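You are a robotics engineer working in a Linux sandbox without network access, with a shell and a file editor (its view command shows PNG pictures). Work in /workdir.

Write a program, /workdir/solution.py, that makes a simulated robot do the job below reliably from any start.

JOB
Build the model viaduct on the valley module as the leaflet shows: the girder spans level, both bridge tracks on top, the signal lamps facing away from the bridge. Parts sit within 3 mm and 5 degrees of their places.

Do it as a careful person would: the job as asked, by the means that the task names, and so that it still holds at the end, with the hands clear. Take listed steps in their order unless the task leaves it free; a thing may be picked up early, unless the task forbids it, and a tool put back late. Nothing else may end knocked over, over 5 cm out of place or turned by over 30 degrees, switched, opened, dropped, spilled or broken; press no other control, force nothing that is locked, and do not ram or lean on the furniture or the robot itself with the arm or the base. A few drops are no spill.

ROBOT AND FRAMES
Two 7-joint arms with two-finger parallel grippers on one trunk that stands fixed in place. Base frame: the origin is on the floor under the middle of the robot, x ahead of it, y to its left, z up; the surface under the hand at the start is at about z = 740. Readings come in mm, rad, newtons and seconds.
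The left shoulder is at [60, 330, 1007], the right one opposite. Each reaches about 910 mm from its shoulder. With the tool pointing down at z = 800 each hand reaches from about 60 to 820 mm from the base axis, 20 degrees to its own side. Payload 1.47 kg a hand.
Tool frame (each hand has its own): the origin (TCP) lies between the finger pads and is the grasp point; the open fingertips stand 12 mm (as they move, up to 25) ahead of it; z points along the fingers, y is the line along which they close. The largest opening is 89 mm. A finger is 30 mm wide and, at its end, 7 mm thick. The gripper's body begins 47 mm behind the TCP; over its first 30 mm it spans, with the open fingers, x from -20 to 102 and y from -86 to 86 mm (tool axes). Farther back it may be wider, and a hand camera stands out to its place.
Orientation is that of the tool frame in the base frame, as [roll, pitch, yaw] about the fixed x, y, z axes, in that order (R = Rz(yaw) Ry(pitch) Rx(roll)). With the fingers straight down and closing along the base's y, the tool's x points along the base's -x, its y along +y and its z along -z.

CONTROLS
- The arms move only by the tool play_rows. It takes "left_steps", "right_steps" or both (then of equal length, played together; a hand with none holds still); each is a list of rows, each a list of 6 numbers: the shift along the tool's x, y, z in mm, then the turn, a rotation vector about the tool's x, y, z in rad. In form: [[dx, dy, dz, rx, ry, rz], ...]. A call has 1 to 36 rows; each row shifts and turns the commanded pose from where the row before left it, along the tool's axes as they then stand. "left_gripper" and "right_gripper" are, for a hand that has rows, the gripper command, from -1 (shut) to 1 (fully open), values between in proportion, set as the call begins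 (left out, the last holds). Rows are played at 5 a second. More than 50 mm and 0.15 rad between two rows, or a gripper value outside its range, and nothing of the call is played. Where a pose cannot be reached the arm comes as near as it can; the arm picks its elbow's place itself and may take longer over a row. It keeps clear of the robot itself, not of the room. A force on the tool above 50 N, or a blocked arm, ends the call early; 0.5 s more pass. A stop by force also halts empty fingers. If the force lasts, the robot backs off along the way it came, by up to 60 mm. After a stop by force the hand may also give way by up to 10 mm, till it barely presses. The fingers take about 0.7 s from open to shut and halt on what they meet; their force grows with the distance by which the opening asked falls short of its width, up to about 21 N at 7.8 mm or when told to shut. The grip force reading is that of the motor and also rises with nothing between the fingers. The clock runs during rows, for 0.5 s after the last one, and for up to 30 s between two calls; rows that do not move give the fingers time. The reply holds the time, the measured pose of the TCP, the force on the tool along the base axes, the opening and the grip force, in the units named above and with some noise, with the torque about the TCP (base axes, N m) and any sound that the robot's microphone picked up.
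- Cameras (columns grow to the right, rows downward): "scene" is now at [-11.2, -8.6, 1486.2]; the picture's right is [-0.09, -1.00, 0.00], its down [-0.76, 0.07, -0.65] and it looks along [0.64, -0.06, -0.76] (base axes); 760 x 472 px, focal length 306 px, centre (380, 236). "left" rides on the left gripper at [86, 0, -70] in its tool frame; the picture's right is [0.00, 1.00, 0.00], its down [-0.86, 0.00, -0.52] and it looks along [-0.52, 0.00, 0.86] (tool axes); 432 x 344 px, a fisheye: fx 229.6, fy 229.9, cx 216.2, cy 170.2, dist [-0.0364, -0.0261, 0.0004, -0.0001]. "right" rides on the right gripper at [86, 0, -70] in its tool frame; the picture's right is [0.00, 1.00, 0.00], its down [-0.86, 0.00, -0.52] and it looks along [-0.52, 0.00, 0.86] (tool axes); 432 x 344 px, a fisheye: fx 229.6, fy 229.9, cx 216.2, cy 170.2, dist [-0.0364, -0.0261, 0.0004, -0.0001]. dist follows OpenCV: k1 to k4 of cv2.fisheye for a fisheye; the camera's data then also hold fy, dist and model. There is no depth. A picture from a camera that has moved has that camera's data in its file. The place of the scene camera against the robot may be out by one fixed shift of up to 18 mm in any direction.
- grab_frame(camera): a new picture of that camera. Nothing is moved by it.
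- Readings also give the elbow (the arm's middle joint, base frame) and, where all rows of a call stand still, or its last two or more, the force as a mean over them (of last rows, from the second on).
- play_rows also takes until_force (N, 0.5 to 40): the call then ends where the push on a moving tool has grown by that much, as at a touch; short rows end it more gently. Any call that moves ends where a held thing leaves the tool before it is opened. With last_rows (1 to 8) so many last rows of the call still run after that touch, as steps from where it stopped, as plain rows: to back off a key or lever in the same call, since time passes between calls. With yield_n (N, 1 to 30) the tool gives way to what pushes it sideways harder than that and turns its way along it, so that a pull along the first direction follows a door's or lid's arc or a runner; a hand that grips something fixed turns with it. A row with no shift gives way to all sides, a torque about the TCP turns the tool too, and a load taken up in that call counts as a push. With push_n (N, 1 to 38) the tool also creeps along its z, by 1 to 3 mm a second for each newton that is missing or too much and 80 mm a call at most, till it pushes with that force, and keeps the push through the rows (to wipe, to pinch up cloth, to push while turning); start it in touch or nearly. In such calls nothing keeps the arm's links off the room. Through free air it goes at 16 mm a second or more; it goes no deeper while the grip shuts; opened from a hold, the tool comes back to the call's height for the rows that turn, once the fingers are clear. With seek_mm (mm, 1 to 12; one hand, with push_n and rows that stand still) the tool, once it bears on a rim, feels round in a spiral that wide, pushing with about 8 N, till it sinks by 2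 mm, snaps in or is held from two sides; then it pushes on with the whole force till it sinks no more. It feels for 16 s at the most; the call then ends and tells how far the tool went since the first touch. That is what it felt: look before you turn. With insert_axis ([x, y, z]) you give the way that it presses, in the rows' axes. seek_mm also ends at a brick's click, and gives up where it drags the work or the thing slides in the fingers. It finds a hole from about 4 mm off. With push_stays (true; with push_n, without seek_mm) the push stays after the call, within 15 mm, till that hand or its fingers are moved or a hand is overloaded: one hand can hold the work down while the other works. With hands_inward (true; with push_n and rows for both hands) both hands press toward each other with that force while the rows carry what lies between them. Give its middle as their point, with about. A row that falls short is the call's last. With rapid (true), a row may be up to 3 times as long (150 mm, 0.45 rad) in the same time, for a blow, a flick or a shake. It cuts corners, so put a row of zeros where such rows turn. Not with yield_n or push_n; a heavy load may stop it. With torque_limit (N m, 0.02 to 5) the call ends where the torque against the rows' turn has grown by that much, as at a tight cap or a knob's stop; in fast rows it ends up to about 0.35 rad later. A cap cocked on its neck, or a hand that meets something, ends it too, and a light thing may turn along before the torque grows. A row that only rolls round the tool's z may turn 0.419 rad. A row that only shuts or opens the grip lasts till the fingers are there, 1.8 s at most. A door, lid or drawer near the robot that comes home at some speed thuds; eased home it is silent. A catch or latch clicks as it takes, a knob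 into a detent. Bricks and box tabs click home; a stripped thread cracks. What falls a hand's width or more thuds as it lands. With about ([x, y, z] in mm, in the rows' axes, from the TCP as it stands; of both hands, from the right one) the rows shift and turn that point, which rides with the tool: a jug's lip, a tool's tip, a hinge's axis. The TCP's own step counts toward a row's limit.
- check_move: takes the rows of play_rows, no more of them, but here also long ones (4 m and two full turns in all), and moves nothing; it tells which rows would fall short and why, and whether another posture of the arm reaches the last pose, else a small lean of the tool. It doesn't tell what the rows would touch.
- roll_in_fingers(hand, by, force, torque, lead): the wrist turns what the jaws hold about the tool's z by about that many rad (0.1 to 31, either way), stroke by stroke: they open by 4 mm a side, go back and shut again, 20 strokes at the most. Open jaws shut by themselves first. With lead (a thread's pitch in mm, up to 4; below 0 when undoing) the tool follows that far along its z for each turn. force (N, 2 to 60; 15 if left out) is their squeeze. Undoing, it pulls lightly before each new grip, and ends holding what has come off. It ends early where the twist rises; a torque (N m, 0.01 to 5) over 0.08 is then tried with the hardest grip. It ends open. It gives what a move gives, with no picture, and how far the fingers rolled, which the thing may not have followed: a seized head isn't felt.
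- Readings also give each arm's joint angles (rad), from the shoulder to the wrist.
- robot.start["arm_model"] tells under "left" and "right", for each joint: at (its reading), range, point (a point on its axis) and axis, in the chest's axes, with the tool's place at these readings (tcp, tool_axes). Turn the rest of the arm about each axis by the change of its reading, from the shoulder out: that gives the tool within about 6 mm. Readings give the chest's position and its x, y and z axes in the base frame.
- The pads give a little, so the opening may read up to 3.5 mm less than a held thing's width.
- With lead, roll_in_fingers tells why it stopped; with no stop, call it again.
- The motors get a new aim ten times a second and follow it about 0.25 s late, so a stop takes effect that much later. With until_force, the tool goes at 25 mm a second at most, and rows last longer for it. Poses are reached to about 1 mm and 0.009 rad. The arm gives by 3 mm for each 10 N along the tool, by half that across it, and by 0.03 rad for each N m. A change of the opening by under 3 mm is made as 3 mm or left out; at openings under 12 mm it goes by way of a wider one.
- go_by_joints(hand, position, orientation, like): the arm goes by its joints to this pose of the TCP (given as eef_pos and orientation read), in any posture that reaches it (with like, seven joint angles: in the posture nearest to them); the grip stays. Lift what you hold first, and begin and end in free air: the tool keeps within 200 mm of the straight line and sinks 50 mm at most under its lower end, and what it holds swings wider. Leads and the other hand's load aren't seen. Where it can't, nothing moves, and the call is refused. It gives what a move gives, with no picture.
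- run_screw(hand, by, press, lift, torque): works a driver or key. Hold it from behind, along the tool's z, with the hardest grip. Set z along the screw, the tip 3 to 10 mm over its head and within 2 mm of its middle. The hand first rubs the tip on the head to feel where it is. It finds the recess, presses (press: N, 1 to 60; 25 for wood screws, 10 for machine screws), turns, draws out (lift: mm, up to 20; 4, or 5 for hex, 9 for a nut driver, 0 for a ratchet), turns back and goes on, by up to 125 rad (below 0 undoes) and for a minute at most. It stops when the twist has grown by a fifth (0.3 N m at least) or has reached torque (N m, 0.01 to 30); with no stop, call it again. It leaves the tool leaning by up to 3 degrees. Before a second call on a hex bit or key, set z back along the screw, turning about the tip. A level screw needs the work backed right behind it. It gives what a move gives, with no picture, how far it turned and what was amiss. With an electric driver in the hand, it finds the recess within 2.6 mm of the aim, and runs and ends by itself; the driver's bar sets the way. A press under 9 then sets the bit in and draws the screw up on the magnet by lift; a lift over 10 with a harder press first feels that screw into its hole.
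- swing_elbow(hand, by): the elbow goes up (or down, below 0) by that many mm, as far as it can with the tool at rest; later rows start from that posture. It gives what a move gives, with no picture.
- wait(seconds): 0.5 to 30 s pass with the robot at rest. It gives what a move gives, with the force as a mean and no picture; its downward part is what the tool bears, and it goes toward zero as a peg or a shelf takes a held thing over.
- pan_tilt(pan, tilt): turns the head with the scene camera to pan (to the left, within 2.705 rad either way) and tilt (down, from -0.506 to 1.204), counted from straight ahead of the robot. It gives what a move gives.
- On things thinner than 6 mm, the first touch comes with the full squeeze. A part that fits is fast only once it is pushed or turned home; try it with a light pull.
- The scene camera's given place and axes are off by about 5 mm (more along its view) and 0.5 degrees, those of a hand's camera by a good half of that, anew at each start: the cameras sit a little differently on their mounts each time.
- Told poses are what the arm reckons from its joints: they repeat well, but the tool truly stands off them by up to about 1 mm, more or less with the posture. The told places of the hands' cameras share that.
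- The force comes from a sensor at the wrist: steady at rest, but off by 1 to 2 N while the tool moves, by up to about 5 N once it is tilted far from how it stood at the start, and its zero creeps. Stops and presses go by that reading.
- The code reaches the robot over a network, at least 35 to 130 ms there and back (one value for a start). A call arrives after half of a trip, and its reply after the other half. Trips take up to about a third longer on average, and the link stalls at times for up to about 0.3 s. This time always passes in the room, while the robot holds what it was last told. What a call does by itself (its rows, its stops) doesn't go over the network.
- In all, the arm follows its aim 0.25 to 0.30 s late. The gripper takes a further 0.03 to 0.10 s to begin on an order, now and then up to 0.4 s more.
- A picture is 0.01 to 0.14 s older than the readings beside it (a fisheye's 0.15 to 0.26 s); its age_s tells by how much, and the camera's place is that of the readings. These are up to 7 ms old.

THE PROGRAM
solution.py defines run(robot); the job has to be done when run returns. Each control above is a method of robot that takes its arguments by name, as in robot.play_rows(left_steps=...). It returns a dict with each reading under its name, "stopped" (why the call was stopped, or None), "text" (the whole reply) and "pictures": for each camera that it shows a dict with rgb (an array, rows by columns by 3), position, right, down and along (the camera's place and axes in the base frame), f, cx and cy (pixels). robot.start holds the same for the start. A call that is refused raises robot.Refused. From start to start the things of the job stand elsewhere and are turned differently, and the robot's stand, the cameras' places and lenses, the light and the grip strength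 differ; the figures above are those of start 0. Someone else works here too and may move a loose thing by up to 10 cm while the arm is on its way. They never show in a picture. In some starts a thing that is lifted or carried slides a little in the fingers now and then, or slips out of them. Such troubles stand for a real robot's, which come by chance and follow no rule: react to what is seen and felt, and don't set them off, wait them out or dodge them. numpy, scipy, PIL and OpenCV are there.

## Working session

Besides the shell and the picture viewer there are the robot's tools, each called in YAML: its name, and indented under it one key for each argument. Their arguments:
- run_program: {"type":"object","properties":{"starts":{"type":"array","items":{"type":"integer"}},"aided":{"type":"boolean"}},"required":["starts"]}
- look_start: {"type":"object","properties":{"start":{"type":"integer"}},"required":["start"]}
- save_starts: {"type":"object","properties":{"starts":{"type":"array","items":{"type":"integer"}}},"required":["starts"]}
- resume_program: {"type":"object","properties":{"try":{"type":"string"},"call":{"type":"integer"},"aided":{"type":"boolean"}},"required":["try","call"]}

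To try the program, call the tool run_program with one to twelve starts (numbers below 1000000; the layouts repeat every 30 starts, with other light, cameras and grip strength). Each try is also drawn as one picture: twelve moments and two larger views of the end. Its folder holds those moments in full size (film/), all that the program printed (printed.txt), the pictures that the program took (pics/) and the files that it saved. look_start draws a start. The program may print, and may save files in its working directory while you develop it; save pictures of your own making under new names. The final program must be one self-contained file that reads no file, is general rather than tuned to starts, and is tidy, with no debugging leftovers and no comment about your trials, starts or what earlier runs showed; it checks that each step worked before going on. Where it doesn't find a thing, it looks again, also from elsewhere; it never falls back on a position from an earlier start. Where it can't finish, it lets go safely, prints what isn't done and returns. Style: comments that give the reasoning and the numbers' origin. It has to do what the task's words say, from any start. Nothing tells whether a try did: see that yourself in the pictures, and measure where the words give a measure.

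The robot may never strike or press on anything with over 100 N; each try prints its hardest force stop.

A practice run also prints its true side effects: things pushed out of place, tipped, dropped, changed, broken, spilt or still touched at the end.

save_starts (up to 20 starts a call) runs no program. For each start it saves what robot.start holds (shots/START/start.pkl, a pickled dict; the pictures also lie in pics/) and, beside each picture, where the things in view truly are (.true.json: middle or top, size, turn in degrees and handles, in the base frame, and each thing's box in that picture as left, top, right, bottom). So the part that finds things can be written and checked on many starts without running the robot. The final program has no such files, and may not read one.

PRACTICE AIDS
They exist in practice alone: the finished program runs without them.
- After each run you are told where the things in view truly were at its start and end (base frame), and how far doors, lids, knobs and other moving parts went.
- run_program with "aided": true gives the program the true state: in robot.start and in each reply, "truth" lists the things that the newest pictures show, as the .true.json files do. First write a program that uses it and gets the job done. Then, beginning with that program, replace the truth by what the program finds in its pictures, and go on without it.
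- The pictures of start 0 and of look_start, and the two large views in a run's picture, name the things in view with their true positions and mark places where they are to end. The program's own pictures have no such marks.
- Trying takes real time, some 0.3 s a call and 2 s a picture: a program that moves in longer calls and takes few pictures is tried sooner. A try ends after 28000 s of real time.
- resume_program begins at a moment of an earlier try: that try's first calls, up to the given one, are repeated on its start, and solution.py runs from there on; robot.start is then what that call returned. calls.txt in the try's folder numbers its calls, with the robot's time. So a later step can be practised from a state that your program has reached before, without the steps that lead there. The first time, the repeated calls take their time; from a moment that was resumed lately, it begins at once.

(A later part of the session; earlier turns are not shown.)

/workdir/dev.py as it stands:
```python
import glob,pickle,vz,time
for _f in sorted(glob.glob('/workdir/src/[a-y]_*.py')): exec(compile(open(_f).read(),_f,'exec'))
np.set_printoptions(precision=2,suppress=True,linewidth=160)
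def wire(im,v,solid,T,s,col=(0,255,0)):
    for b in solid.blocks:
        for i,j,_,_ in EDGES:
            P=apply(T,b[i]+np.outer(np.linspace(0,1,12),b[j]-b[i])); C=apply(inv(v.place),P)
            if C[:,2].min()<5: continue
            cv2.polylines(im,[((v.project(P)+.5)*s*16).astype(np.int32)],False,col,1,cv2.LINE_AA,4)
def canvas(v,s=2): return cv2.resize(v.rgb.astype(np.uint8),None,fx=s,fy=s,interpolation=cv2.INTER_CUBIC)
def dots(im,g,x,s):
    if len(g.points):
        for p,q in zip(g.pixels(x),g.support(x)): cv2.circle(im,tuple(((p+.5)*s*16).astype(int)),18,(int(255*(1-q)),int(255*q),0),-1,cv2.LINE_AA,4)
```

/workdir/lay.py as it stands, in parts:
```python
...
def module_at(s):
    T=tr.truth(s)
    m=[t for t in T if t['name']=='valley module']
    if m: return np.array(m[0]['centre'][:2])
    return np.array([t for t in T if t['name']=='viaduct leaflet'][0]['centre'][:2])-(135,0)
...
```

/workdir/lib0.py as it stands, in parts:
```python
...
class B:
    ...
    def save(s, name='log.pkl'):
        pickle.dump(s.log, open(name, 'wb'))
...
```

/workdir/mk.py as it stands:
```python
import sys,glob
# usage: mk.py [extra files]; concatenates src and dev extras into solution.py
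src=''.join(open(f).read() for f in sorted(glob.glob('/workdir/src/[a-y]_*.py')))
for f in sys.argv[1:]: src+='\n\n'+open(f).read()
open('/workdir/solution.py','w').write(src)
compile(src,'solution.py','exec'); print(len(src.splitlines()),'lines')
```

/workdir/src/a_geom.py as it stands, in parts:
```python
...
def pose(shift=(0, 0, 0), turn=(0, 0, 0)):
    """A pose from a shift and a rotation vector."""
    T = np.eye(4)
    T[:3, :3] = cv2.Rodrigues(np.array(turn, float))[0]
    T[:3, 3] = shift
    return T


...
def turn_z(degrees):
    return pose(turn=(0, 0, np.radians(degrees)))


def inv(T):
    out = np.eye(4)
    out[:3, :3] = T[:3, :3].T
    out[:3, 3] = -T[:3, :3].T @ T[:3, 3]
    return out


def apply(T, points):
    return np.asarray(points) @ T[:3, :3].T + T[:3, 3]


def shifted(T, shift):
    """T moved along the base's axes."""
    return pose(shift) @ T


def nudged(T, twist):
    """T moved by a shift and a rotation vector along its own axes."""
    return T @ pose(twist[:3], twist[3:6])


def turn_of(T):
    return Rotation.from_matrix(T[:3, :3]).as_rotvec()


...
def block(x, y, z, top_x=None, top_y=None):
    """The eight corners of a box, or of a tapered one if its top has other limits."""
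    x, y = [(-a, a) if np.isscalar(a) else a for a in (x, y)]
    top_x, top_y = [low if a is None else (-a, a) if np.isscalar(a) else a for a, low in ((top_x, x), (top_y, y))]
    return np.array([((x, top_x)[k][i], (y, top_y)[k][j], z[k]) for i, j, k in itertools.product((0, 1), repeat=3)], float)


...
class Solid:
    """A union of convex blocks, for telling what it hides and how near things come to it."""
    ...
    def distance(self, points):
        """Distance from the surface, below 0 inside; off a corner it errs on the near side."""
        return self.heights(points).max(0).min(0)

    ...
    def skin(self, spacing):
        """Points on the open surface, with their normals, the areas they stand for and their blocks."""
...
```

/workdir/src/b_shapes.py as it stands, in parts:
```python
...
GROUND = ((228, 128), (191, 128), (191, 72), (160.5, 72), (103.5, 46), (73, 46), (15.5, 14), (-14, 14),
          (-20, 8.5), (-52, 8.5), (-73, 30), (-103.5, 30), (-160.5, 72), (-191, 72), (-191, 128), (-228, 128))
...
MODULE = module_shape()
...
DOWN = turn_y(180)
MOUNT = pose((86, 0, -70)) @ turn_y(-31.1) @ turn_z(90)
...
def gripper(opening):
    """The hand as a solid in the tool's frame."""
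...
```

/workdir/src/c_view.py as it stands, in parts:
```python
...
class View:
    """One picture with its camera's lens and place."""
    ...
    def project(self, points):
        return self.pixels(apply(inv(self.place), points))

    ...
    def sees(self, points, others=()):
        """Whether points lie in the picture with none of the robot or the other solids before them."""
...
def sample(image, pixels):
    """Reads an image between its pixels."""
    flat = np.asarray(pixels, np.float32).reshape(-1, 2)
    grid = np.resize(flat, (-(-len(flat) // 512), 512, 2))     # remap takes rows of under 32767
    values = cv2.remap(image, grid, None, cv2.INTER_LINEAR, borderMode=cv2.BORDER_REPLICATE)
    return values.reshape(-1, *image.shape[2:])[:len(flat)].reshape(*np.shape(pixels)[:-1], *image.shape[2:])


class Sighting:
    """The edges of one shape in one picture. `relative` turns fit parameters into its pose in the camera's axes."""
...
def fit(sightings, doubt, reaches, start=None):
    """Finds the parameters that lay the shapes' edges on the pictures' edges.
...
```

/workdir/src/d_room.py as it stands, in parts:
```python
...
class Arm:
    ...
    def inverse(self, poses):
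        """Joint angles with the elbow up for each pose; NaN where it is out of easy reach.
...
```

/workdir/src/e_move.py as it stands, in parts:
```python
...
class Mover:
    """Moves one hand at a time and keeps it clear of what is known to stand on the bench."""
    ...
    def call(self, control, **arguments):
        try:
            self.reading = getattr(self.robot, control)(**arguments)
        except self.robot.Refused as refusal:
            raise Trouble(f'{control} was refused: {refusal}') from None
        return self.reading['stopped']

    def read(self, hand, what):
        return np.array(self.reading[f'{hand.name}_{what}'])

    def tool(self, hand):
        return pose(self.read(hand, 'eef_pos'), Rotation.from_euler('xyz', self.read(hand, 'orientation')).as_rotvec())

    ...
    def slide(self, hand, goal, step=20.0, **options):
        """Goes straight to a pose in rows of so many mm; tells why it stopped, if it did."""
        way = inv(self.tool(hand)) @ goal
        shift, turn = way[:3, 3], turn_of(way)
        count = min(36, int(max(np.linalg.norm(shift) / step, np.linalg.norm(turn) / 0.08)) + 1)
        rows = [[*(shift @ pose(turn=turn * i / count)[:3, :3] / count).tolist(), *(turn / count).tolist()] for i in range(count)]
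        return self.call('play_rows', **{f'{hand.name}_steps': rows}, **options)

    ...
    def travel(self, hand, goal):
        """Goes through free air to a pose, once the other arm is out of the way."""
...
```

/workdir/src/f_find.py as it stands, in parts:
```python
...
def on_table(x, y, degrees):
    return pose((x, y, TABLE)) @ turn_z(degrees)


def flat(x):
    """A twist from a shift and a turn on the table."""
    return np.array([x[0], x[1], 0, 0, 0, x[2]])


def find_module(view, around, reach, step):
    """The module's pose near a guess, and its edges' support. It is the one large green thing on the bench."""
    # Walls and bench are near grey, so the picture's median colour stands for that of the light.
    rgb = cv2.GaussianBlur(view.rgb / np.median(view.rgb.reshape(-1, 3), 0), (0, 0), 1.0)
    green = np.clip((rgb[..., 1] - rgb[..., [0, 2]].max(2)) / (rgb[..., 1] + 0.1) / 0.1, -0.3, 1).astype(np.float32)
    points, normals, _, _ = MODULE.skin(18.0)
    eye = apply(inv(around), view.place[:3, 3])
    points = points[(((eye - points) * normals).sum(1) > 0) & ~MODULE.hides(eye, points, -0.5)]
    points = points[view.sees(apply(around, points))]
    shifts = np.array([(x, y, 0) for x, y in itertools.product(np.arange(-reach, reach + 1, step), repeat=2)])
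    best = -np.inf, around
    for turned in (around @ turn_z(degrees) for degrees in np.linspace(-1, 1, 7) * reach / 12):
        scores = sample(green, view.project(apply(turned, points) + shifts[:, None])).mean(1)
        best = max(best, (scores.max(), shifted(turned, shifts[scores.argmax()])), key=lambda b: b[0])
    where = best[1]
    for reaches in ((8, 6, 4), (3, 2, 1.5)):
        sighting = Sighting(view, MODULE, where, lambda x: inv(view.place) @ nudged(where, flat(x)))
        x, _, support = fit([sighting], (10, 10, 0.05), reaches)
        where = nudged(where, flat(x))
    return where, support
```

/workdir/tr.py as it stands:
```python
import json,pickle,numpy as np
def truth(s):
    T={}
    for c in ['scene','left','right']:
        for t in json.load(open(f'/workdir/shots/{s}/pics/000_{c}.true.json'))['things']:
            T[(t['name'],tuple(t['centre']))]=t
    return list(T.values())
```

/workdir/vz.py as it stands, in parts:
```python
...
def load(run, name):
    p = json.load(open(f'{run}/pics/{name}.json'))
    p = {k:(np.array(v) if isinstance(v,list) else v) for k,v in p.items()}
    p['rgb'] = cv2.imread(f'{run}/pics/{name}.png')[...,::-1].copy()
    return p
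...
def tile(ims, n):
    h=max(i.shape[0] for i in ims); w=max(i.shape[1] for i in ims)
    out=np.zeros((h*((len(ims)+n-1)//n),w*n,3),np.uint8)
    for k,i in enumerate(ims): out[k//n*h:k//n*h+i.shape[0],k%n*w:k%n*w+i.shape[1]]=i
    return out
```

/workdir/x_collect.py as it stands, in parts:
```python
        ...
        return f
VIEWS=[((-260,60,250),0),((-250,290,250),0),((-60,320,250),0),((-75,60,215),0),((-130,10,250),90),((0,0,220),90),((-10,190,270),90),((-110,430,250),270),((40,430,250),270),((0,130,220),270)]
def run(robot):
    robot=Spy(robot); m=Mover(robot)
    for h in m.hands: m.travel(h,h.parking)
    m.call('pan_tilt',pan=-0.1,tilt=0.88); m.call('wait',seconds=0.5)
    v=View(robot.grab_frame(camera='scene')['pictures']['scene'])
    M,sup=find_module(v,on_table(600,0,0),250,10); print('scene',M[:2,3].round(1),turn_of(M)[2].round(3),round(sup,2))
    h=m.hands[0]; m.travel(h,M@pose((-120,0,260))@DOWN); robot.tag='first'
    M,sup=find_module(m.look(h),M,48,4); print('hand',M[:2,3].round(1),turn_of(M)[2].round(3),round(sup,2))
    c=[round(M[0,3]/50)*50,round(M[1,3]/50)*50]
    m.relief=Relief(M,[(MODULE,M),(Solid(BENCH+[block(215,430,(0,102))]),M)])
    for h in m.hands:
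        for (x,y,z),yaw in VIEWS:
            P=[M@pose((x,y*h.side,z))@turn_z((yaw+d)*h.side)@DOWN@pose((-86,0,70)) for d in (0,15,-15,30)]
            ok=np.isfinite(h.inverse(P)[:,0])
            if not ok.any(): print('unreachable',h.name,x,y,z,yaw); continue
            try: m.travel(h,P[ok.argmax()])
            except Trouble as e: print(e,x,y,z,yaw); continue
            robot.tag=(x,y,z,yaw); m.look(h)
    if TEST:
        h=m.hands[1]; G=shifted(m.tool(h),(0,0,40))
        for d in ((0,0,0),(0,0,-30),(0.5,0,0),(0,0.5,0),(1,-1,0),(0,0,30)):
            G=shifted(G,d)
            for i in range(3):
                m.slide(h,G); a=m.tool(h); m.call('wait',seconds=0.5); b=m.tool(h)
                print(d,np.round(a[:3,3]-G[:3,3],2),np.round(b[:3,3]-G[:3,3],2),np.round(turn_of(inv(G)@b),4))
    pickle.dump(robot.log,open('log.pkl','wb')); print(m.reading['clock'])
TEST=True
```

View /workdir/runs/009_start0/film.png

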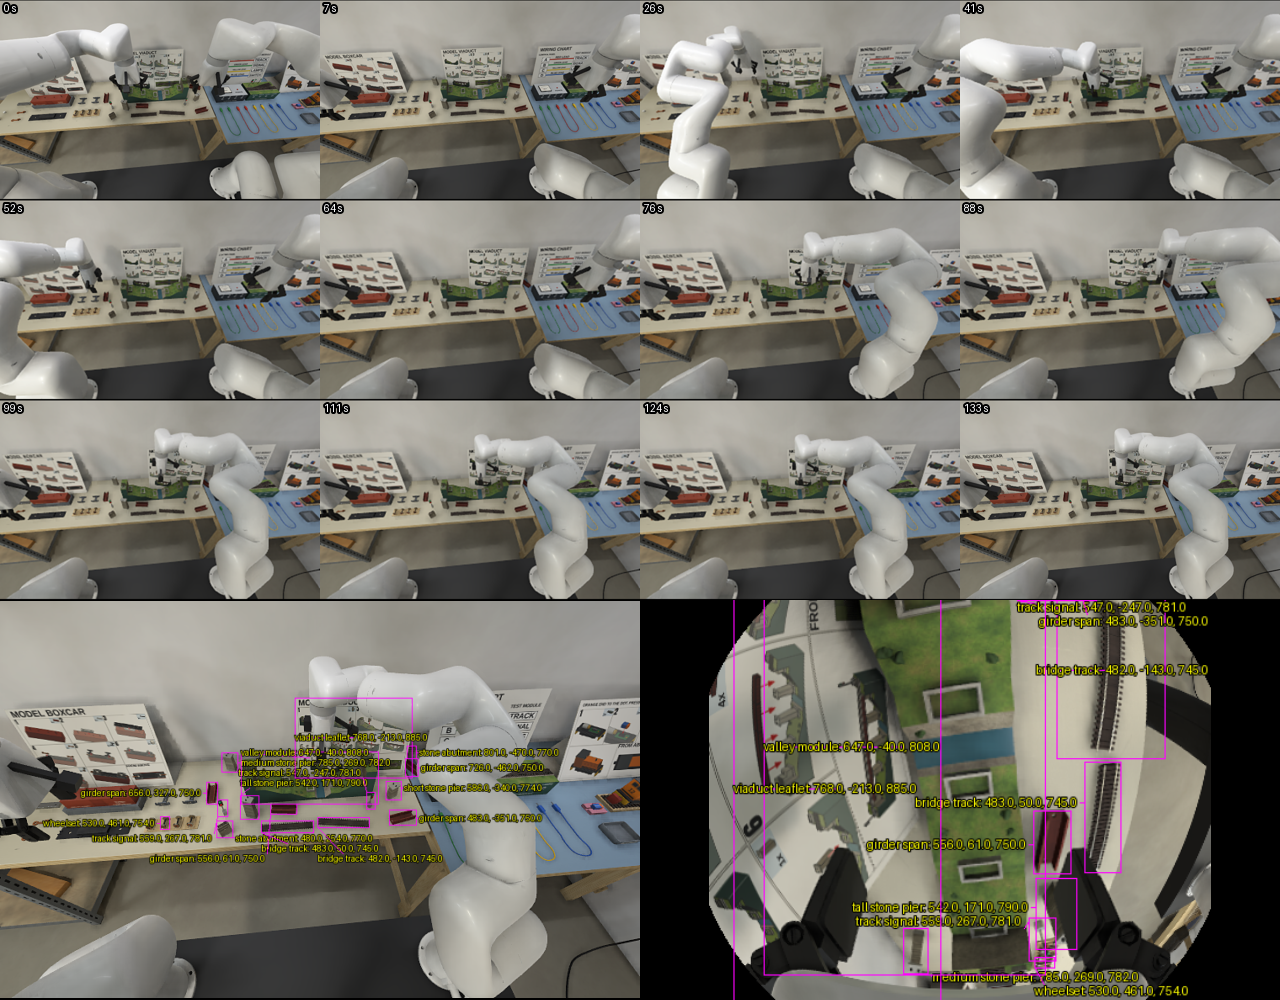

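```bash
cd /workdir; python3 - <<'E'
exec(open('/workdir/dev.py').read())
L=pickle.load(open('runs/009_start0/log.pkl','rb'))
for l in L:
    print(l[0],l[1],l[3]['clock'],[(t['centre'],t['yaw']) for t in l[2]['truth'] if 'leaflet' in t['name']])
ims=[]
for l in L[:2]:
    v=View(l[2]['pictures'][l[1]])
    rgb = cv2.GaussianBlur(v.rgb / np.median(v.rgb.reshape(-1, 3), 0), (0, 0), 1.0)
    green = np.clip((rgb[..., 1] - rgb[..., [0, 2]].max(2)) / (rgb[..., 1] + 0.1) / 0.1, -0.3, 1)
    g=np.dstack([((green+.3)/1.3*255).astype(np.uint8)]*3); a=v.rgb.astype(np.uint8)
    if l[1]=='scene': a,g=[cv2.resize(i[130:300,260:480],None,fx=3,fy=3) for i in (a,g)]
    else: a,g=[cv2.resize(i[::-1,::-1],None,fx=1.5,fy=1.5) for i in (a,g)]
    ims+=[a,g]
vz.save('a',vz.tile(ims,2))
E
```

```text
 scene 6.9 []
first left 11.3 [([782.0, -40.0, 885.0], -90.0)]
(-260, 60, 250, 0) left 14.8 [([782.0, -40.0, 885.0], -90.0)]
(-250, 290, 250, 0) left 18.1 []
(-60, 320, 250, 0) left 27.5 []
(-75, 60, 215, 0) left 37.1 [([782.0, -40.0, 885.0], -90.0)]
(-130, 10, 250, 90) left 40.9 [([782.0, -40.0, 885.0], -90.0)]
(0, 0, 220, 90) left 43.8 [([782.0, -40.0, 885.0], -90.0)]
(-10, 190, 270, 90) left 46.3 []
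(-110, 430, 250, 270) left 51.7 []
(40, 430, 250, 270) left 54.8 []
(0, 130, 220, 270) left 58.5 [([768.0, -213.0, 885.0], -93.0)]
(-260, 60, 250, 0) right 67.8 [([768.0, -213.0, 885.0], -93.0)]
(-250, 290, 250, 0) right 70.3 []
(-60, 320, 250, 0) right 74.0 [([768.0, -213.0, 885.0], -93.0)]
(-75, 60, 215, 0) right 79.0 [([768.0, -213.0, 885.0], -93.0)]
(-130, 10, 250, 90) right 82.9 [([768.0, -213.0, 885.0], -93.0)]
(0, 0, 220, 90) right 86.3 [([768.0, -213.0, 885.0], -93.0)]
(-10, 190, 270, 90) right 88.7 [([768.0, -213.0, 885.0], -93.0)]
(-110, 430, 250, 270) right 94.8 []
(0, 130, 220, 270) right 98.0 [([768.0, -213.0, 885.0], -93.0)]
```

View /workdir/v/a.png

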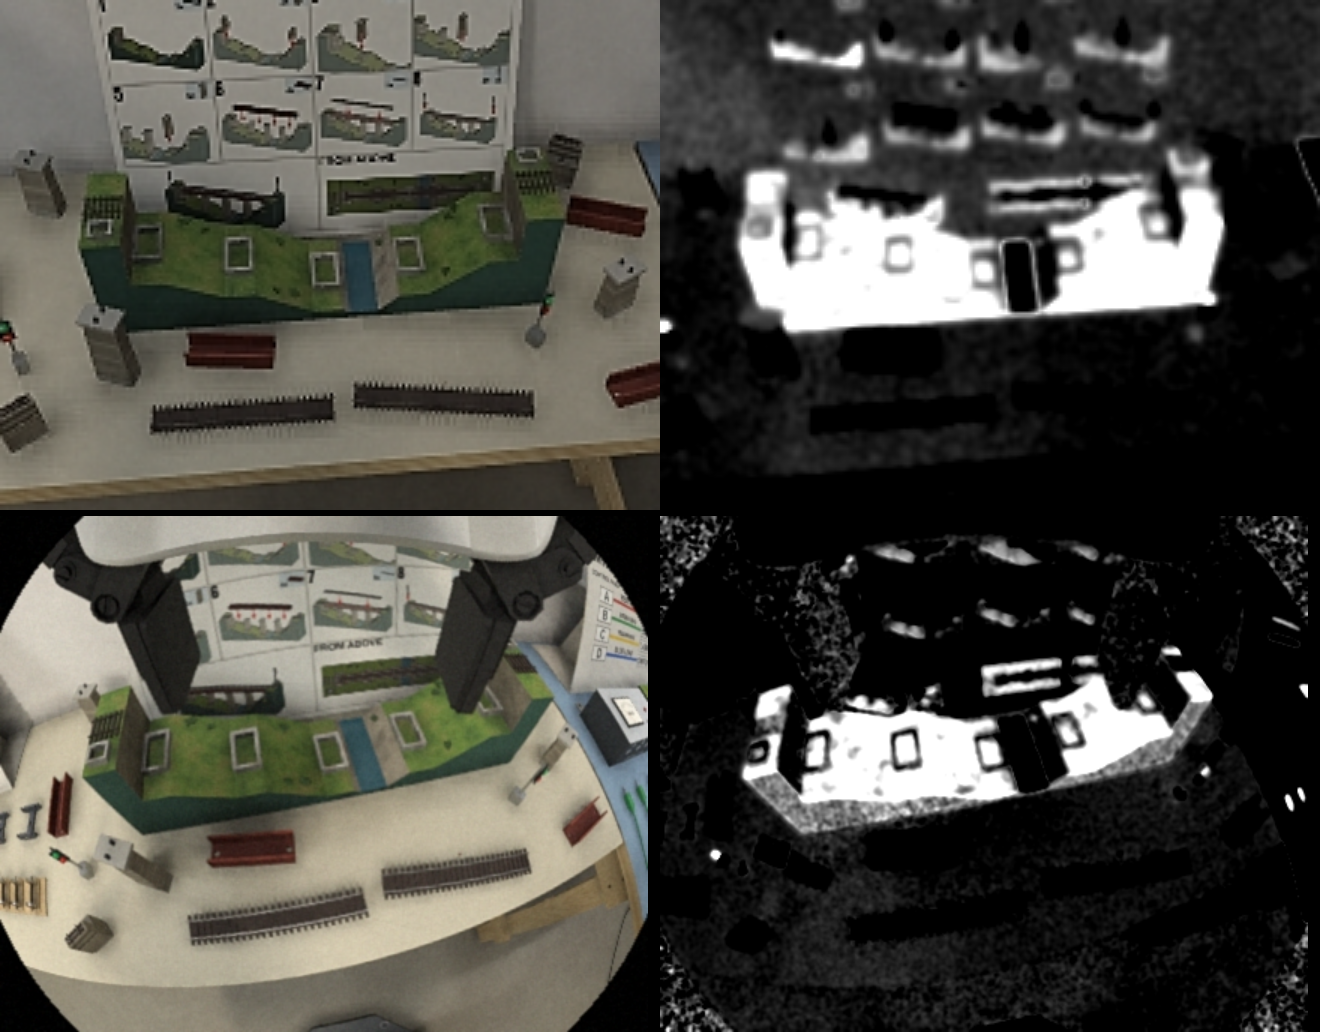

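```bash
cd /workdir; python3 - <<'E'
s=open('src/f_find.py').read()
a=s.index("def find_module")
s=s[:a]+'''def find_module(view, around, reach, step):
    """The module's pose near a guess, and its edges' support. It is the one large green thing on the bench."""
    # Walls and bench are near grey, so the picture's median colour stands for that of the light.
    rgb = cv2.GaussianBlur(view.rgb / np.median(view.rgb.reshape(-1, 3), 0), (0, 0), 1.0)
    green = np.clip((rgb[..., 1] - rgb[..., [0, 2]].max(2)) / (rgb[..., 1] + 0.1) / 0.1, 0, 1).astype(np.float32)
    # It is green but for the river, its shore and the banks' inner walls; the table round it is not.
    points, normals, _, blocks = MODULE.skin(18.0)
    bare = (normals[:, 0] == 0) & ((np.abs(points[:, 1] + 43) < 30) | (normals[:, 1] * points[:, 1] < -190))
    apron = Solid([block((-85, 20), 265, (-1, 0))]).skin(18.0)[0]
    ground = blocks < len(GROUND) - 3
    points, sign = np.r_[points[ground], apron], np.r_[np.where(bare[ground], -1, 1), -np.ones(len(apron))]
    seen = view.sees(apply(around, points), [(MODULE, around)]) & (points[:, 2] >= 0)
    seen &= (points[:, 2] > 0) | (MODULE.distance(points) > 3)
    shifts = np.array([(x, y, 0) for x, y in itertools.product(np.arange(-reach, reach + 1, step), repeat=2)])
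    guesses = []
    for turned in (around @ turn_z(degrees) for degrees in np.arange(-7, 8) * step / 4):
        scores = sample(green, view.project(apply(turned, points[seen]) + shifts[:, None])) @ sign[seen]
        guesses.append((scores.max(), shifted(turned, shifts[scores.argmax()])))
    fits = []
    for _, where in sorted(guesses, key=lambda guess: -guess[0])[:3]:
        for reaches in ((6, 4, 3), (3, 2, 1.5)):
            sighting = Sighting(view, MODULE, where, lambda x: inv(view.place) @ nudged(where, flat(x)))
            x, _, support = fit([sighting], (10, 10, 0.05), reaches)
            where = nudged(where, flat(x))
        fits.append((where, support))
    return max(fits, key=lambda found: found[1])
'''
open('src/f_find.py','w').write(s)
exec(open('/workdir/dev.py').read())
import lay
L=pickle.load(open('runs/009_start0/log.pkl','rb'))
t=time.time();W,sup=find_module(View(L[0][2]['pictures']['scene']),on_table(600,0,0),250,10); print(W[:3,3],turn_of(W),sup,time.time()-t)
v=View(L[1][2]['pictures']['left']); v.in_front=[(gripper(89),v.told@inv(MOUNT))]
t=time.time();W,sup=find_module(v,W,40,4); print(W[:3,3],turn_of(W),sup,time.time()-t)
for s in range(30):
    v=View(pickle.load(open(f'shots/{s}/start.pkl','rb'))['pictures']['scene'])
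    t=time.time(); W,sup=find_module(v,on_table(600,0,0),250,10)
    try: m=lay.module_at(s)
    except: m=np.array([np.nan]*2)
    print(s,W[:2,3]-m,np.degrees(turn_of(W)[2]).round(1),round(sup,2),end=' | ')
E
```

```text
[658.14 -35.88 740.  ] [ 0.    0.   -0.01] 0.7656901117385193 0.7601273059844971
[647.39 -39.05 740.  ] [ 0.    0.   -0.01] 0.8751174519710921 0.19753813743591309
0 [11.27  2.77] -0.6 0.72 | 1 [-2.36 -5.56] -0.3 0.75 | 2 [-3.72  0.75] -0.2 0.82 | 3 [1.17 6.09] 0.1 0.69 | 4 [22.35  2.72] -0.5 0.68 | 5 [ 6.75 -4.18] 0.1 0.74 | 6 [13.3   1.68] -0.3 0.72 | 7 [-5.01  6.42] 0.3 0.78 | 8 [14.61  8.72] 0.8 0.71 | 9 [9.42 6.36] 0.2 0.75 | 10 [-10.04  -6.25] -0.1 0.81 | 11 [15.18 -0.24] 0.5 0.71 | 12 [-4.78 -7.04] -0.1 0.83 | 13 [nan nan] -0.8 0.66 | 14 [3.88 1.41] 0.4 0.78 | 15 [ 0.41 -6.79] 0.3 0.78 | 16 [nan nan] 0.1 0.71 | 17 [nan nan] 0.7 0.72 | 18 [ 9.54 -7.09] 0.9 0.73 | 19 [12.99 11.53] 0.2 0.73 | 20 [20.87 10.12] 0.0 0.67 | 21 [10.29 -7.73] -0.5 0.73 | 22 [nan nan] 0.3 0.81 | 23 [ 9.75 -0.88] -0.4 0.82 | 24 [ 2.87 11.47] 0.2 0.83 | 25 [ 4.54 11.26] -0.6 0.78 | 26 [-7.02  4.6 ] -0.3 0.82 | 27 [12.49  3.22] 0.8 0.7 | 28 [18.08  8.47] 0.3 0.68 | 29 [1.98 2.73] -0.1 0.69 | 
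```

```bash
cd /workdir; python3 - <<'E'
s=open('x_collect.py').read()
s=s.replace("M,48,4)","M,40,4)")
s=s.replace("    c=[round(M[0,3]/50)*50,round(M[1,3]/50)*50]\n","    if sup<0.65: return\n")
s=s.replace("""            ok=np.isfinite(h.inverse(P)[:,0])
""","""            q=h.inverse(P); ok=np.isfinite(q[:,0])&(q[:,2]==0)&(q[:,6]*h.side<2.2)
""").replace("(0,15,-15,30)","(0,15,30,45)").replace("((40,430,250),270)","((20,410,250),270)")
a=s.index("    if TEST:"); b=s.index("    pickle.dump")
s=s[:a]+'''    if TEST:
        h=m.hands[1]; G0=M@pose((-120,-100,220))@turn_z(-90)@DOWN; m.travel(h,G0); rs=np.random.RandomState(0)
        def rep(t,G):
            b=m.tool(h); print(t,np.round(b[:3,3]-G[:3,3],2),np.round(turn_of(inv(G)@b),4),m.reading['clock'])
        rep('go',G0)
        for name,opt in (('one row',{}),('3mm rows',dict(step=3)),('1mm rows',dict(step=1.01)),('force 3mm',dict(step=3,until_force=5)),('force 1mm',dict(step=1.01,until_force=5))):
            for i in range(6):
                G=m.tool(h); G[:3,3]=G0[:3,3]+(*rs.uniform(-1,1,2),-12*(i%2==0)); m.slide(h,G,**opt); rep(name,G)
        for i in range(8):
            G=nudged(G0,[0,0,0,*rs.uniform(-.006,.006,3)]); G[2,3]-=12*(i%2==0)
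            a=G@pose((0,0,-4),(0,0,.04)); w1=inv(m.tool(h))@a; w2=inv(a)@G
            m.call('play_rows',right_steps=[[*w[:3,3].tolist(),*turn_of(w).tolist()] for w in (w1,w2)]); rep('rock',G)
        for i in range(6):
            G=nudged(G0,[*rs.uniform(-20,20,3),*rs.uniform(-.006,.006,3)]); m.travel(h,G); rep('go',G)
            G=shifted(G,(0,0,-20)); m.slide(h,G,step=5); rep(' then',G)
'''+s[b:]
open('x_collect.py','w').write(s)
E
python3 mk.py x_collect.py
```

```text
777 lines
```

run_program:
  starts: [0]
  aided: true

```text
start 0: the program ran to its end; ended at 167 s after 114 calls; force stops 0; side effects: none; picture: runs/010_start0/film.png
truly, at the start (base frame, mm): short stone pier middle [586.0, -340.0, 774.0], turned 27.0 degrees; tall stone pier middle [542.0, 171.0, 790.0], turned 159.0 degrees; medium stone pier middle [785.0, 269.0, 782.0], turned -19.0 degrees; stone abutment middle [480.0, 254.0, 770.0], turned -146.0 degrees; bridge track middle [483.0, 50.0, 745.0], turned -90.0 degrees; track signal middle [559.0, 267.0, 781.0], turned -159.0 degrees; stone abutment middle [785.0, -327.0, 770.0], turned -30.0 degrees; bridge track middle [482.0, -143.0, 745.0], turned -99.0 degrees; track signal middle [547.0, -247.0, 781.0], turned -145.0 degrees; girder span middle [656.0, 327.0, 750.0], turned -176.0 degrees; girder span middle [556.0, 61.0, 750.0], turned -97.0 degrees; girder span middle [483.0, -351.0, 750.0], turned -78.0 degrees; girder span middle [710.0, -364.0, 750.0], turned 70.0 degrees; valley module middle [647.0, -40.0, 808.0], turned -90.0 degrees; viaduct leaflet middle [782.0, -40.0, 885.0], turned -90.0 degrees; green plug middle [478.0, -490.0, 746.0], turned -90.0 degrees
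truly, at the end (base frame, mm): short stone pier middle [586.0, -340.0, 774.0], turned 27.0 degrees; tall stone pier middle [542.0, 171.0, 790.0], turned 159.0 degrees; medium stone pier middle [785.0, 269.0, 782.0], turned -19.0 degrees; stone abutment middle [480.0, 254.0, 770.0], turned -146.0 degrees; bridge track middle [483.0, 50.0, 745.0], turned -90.0 degrees; track signal middle [559.0, 267.0, 781.0], turned -159.0 degrees; stone abutment middle [785.0, -327.0, 770.0], turned -30.0 degrees; bridge track middle [482.0, -143.0, 745.0], turned -99.0 degrees; track signal middle [547.0, -247.0, 781.0], turned -145.0 degrees; girder span middle [656.0, 327.0, 750.0], turned -176.0 degrees; girder span middle [556.0, 61.0, 750.0], turned -97.0 degrees; girder span middle [483.0, -351.0, 750.0], turned -78.0 degrees; girder span middle [710.0, -364.0, 750.0], turned 70.0 degrees; valley module middle [647.0, -40.0, 808.0], turned -90.0 degrees; viaduct leaflet middle [782.0, -40.0, 885.0], turned -90.0 degrees; wheelset middle [530.0, 461.0, 754.0], turned -90.0 degrees
 [0. 0. 0.] 84.2
one row [-0.5  -0.41 -0.3 ] [-0.0022 -0.      0.    ] 85.0
one row [-0.05 -0.49  0.7 ] [ 0.0022  0.     -0.    ] 85.9
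one row [-0.11  0.42 -0.6 ] [-0.0022 -0.      0.    ] 86.7
3mm rows [ 0.84 -0.27 -0.2 ] [ 0.0022  0.     -0.    ] 88.2
3mm rows [-0.67  0.6   0.  ] [-0.0022 -0.      0.    ] 89.8
3mm rows [ 0.03  0.01 -0.6 ] [ 0.0022  0.     -0.    ] 91.4
3mm rows [ 0.22 -0.56  0.1 ] [0. 0. 0.] 93.0
3mm rows [-0.28 -0.32  0.3 ] [0. 0. 0.] 94.7
3mm rows [-0.15  0.42 -0.1 ] [0. 0. 0.] 96.1
1mm rows [0.74 0.2  0.2 ] [0. 0. 0.] 99.1
1mm rows [-0.31 -0.81  0.4 ] [0. 0. 0.] 102.1
1mm rows [-0.47  0.25 -1.4 ] [0. 0. 0.] 105.3
1mm rows [-0.06 -0.87  1.4 ] [0. 0. 0.] 108.8
1mm rows [ 0.26 -0.26 -1.1 ] [0. 0. 0.] 112.2
1mm rows [-0.56 -0.36 -0.1 ] [0. 0. 0.] 115.6
force 3mm [ 0.25  0.34 -0.6 ] [0. 0. 0.] 117.2
force 3mm [-0.21  0.21  0.  ] [0. 0. 0.] 118.8
force 3mm [0.35 0.3  0.2 ] [0. 0. 0.] 120.5
force 3mm [-0.12  0.06  0.3 ] [-0.0022 -0.      0.    ] 121.9
force 3mm [ 0.14  0.24 -1.  ] [ 0.0022  0.     -0.    ] 123.5
force 3mm [-0.15 -1.18  0.4 ] [0. 0. 0.] 125.1
force 1mm [ 0.04 -0.35 -0.8 ] [0. 0. 0.] 128.3
force 1mm [-0.57  0.1   0.9 ] [0. 0. 0.] 131.6
force 1mm [-0.4  -1.03 -0.3 ] [0. 0. 0.] 134.8
force 1mm [ 0.16 -0.04 -0.8 ] [0. 0. 0.] 138.0
force 1mm [-0.03  0.37 -0.2 ] [0. 0. 0.] 141.1
force 1mm [0.94 0.09 0.2 ] [0. 0. 0.] 144.3
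rock [-0.13 -0.02 -0.3 ] [ 0.0025 -0.0003 -0.0044] 145.3
rock [-0.43  0.38 -0.7 ] [-0.0022 -0.0014  0.0011] 146.3
rock [ 0.57 -0.62  0.5 ] [-0.0002 -0.0022  0.0015] 147.3
rock [-0.03  0.68  0.1 ] [-0.0018  0.0013  0.0019] 148.4
rock [-0.03 -0.82  0.6 ] [-0.0001 -0.0013 -0.0023] 149.4
rock [-0.43  0.58 -0.2 ] [0.0039 0.0026 0.0041] 150.4
rock [-0.53  0.18  0.2 ] [-0.0032 -0.0024 -0.0063] 151.4
rock [ 0.57 -0.42 -0.3 ] [0.0026 0.0002 0.0032] 152.4
go [-0.16 -0.14 -0.87] [-0.0007 -0.0009 -0.0006] 153.3
 then [-0.16  0.06  0.13] [ 0.0013 -0.0029 -0.0006] 154.8
go [-0.48 -0.22 -0.33] [ 0.003   0.0025 -0.0027] 155.7
 then [ 0.02  0.08 -0.63] [-0.002  -0.0015 -0.0007] 157.1
go [-0.15 -0.4   0.06] [-0.0026  0.0029 -0.0037] 158.2
 then [-0.65  1.1  -0.84] [0.0003 0.0018 0.0053] 159.9
go [-0.37 -0.01 -0.45] [ 0.0007 -0.0031  0.0037] 160.9
 then [-0.17 -0.21  0.35] [-0.0013  0.0059 -0.0073] 162.4
go [-0.07  0.07 -0.51] [ 0.0014 -0.0004 -0.002 ] 163.2
 then [-0.67  0.07 -0.11] [ 0.0024 -0.0044 -0.002 ] 164.7
go [ 0.23 -0.2  -0.26] [-0.0026 -0.0006  0.0022] 165.6
 then [-0.87 -0.2  -0.26] [-0.0014 -0.0006  0.0022] 167.0
167.0
```

```bash
cd /workdir; cat > x_lat.py <<'E'
def run(robot):
    m=Mover(robot); h=m.hands[1]
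    m.travel(h,pose((500.3,-200.4,950.2))@turn_z(-90)@DOWN)
    def rep(t): print(t,m.read(h,'eef_pos'),m.read(h,'orientation'),m.read(h,'joint angles'))
    rep('go')
    for name,row,n in (('x',[.25,0,0,0,0,0],12),('-x',[-.25,0,0,0,0,0],10),('y',[0,.25,0,0,0,0],8),('z',[0,0,.25,0,0,0],8),('zx',[.25,0,5,0,0,0],8),('rz',[0,0,0,0,0,.002],10),('ry',[0,0,0,0,.002,0],10),('x3',[3.25,0,0,0,0,0],8)):
        for i in range(n):
            m.call('play_rows',right_steps=[row]); rep(name)
E
python3 mk.py x_lat.py
```

```text
739 lines
```

run_program:
  starts: [0]

```text
start 0: the program ran to its end; ended at 66 s after 76 calls; force stops 0; side effects: none; picture: runs/011_start0/film.png
truly, at the start (base frame, mm): short stone pier middle [586.0, -340.0, 774.0], turned 27.0 degrees; tall stone pier middle [542.0, 171.0, 790.0], turned 159.0 degrees; medium stone pier middle [785.0, 269.0, 782.0], turned -19.0 degrees; stone abutment middle [480.0, 254.0, 770.0], turned -146.0 degrees; bridge track middle [483.0, 50.0, 745.0], turned -90.0 degrees; track signal middle [559.0, 267.0, 781.0], turned -159.0 degrees; stone abutment middle [785.0, -327.0, 770.0], turned -30.0 degrees; bridge track middle [482.0, -143.0, 745.0], turned -99.0 degrees; track signal middle [547.0, -247.0, 781.0], turned -145.0 degrees; girder span middle [656.0, 327.0, 750.0], turned -176.0 degrees; girder span middle [556.0, 61.0, 750.0], turned -97.0 degrees; girder span middle [483.0, -351.0, 750.0], turned -78.0 degrees; girder span middle [710.0, -364.0, 750.0], turned 70.0 degrees; valley module middle [647.0, -40.0, 808.0], turned -90.0 degrees; viaduct leaflet middle [782.0, -40.0, 885.0], turned -90.0 degrees; green plug middle [478.0, -490.0, 746.0], turned -90.0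 degrees
truly, at the end (base frame, mm): short stone pier middle [586.0, -340.0, 774.0], turned 27.0 degrees; tall stone pier middle [542.0, 171.0, 790.0], turned 159.0 degrees; medium stone pier middle [785.0, 269.0, 782.0], turned -19.0 degrees; stone abutment middle [480.0, 254.0, 770.0], turned -146.0 degrees; bridge track middle [483.0, 50.0, 745.0], turned -90.0 degrees; track signal middle [559.0, 267.0, 781.0], turned -159.0 degrees; stone abutment middle [785.0, -327.0, 770.0], turned -30.0 degrees; bridge track middle [482.0, -143.0, 745.0], turned -99.0 degrees; track signal middle [547.0, -247.0, 781.0], turned -145.0 degrees; girder span middle [656.0, 327.0, 750.0], turned -176.0 degrees; girder span middle [556.0, 61.0, 750.0], turned -97.0 degrees; girder span middle [483.0, -351.0, 750.0], turned -78.0 degrees; girder span middle [710.0, -364.0, 750.0], turned 70.0 degrees; valley module middle [647.0, -40.0, 808.0], turned -90.0 degrees; viaduct leaflet middle [782.0, -40.0, 885.0], turned -90.0 degrees; green plug middle [478.0, -490.0, 746.0], turned -90.0 degrees
.6 -198.5  908.5] [-3.142e+00 -2.000e-03  1.562e+00] [ 0.332  0.038 -0.044  2.173  0.003  0.929 -1.274]
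rz [ 501.6 -198.6  908.5] [-3.142e+00 -2.000e-03  1.562e+00] [ 0.332  0.038 -0.044  2.173  0.003  0.929 -1.274]
rz [ 501.6 -198.5  908.5] [-3.142e+00 -2.000e-03  1.562e+00] [ 0.332  0.038 -0.044  2.173  0.003  0.929 -1.274]
rz [ 501.6 -198.6  908.5] [ 3.141e+00 -1.000e-03  1.553e+00] [ 0.332  0.038 -0.044  2.173  0.003  0.929 -1.265]
rz [ 501.6 -198.6  908.5] [ 3.141e+00 -1.000e-03  1.553e+00] [ 0.332  0.038 -0.044  2.173  0.003  0.929 -1.265]
rz [ 501.6 -198.6  908.5] [ 3.141e+00 -1.000e-03  1.553e+00] [ 0.332  0.038 -0.044  2.173  0.003  0.929 -1.265]
ry [ 501.6 -198.6  908.5] [ 3.141e+00 -1.000e-03  1.553e+00] [ 0.332  0.038 -0.044  2.173  0.003  0.929 -1.265]
ry [ 501.6 -198.6  908.5] [ 3.141e+00 -1.000e-03  1.553e+00] [ 0.332  0.038 -0.044  2.173  0.003  0.929 -1.265]
ry [ 501.6 -198.6  908.5] [ 3.141e+00 -1.000e-03  1.553e+00] [ 0.332  0.038 -0.044  2.173  0.003  0.929 -1.265]
ry [ 501.5 -198.7  908.4] [ 3.14  -0.01   1.552] [ 0.33   0.037 -0.045  2.176  0.014  0.925 -1.276]
ry [ 501.6 -198.7  908.6] [ 3.14  -0.01   1.553] [ 0.33   0.035 -0.045  2.176  0.014  0.925 -1.276]
ry [ 501.6 -198.7  908.5] [ 3.14  -0.01   1.553] [ 0.33   0.037 -0.045  2.176  0.014  0.925 -1.276]
ry [ 501.6 -198.7  908.5] [ 3.14  -0.01   1.553] [ 0.33   0.037 -0.045  2.176  0.014  0.925 -1.276]
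ry [ 501.6 -198.7  908.5] [ 3.14  -0.01   1.553] [ 0.33   0.037 -0.045  2.176  0.014  0.925 -1.276]
ry [ 501.5 -198.9  908.4] [ 3.14  -0.019  1.553] [ 0.328  0.033 -0.047  2.18   0.024  0.92  -1.285]
ry [ 501.6 -198.8  908.5] [ 3.14  -0.019  1.553] [ 0.328  0.033 -0.047  2.18   0.024  0.92  -1.285]
x3 [ 502.  -195.2  908.4] [ 3.14  -0.019  1.553] [ 0.332  0.038 -0.042  2.175  0.024  0.922 -1.278]
x3 [ 502.2 -191.8  908.4] [ 3.14  -0.019  1.553] [ 0.335  0.042 -0.038  2.169  0.023  0.922 -1.272]
x3 [ 501.5 -188.7  908.5] [ 3.14  -0.019  1.553] [ 0.339  0.042 -0.037  2.169  0.023  0.922 -1.265]
x3 [ 501.9 -185.7  908.3] [ 3.14  -0.019  1.553] [ 0.34   0.047 -0.033  2.164  0.023  0.923 -1.258]
x3 [ 502.2 -182.8  908.4] [ 3.14  -0.019  1.553] [ 0.344  0.051 -0.03   2.161  0.023  0.923 -1.253]
x3 [ 502.4 -179.4  908.7] [ 3.14  -0.019  1.553] [ 0.347  0.054 -0.026  2.155  0.023  0.925 -1.246]
x3 [ 501.8 -175.9  908.9] [ 3.14  -0.019  1.553] [ 0.351  0.056 -0.023  2.152  0.023  0.925 -1.239]
x3 [ 502.4 -172.7  908.7] [ 3.14  -0.019  1.553] [ 0.354  0.059 -0.019  2.147  0.023  0.927 -1.232]
```

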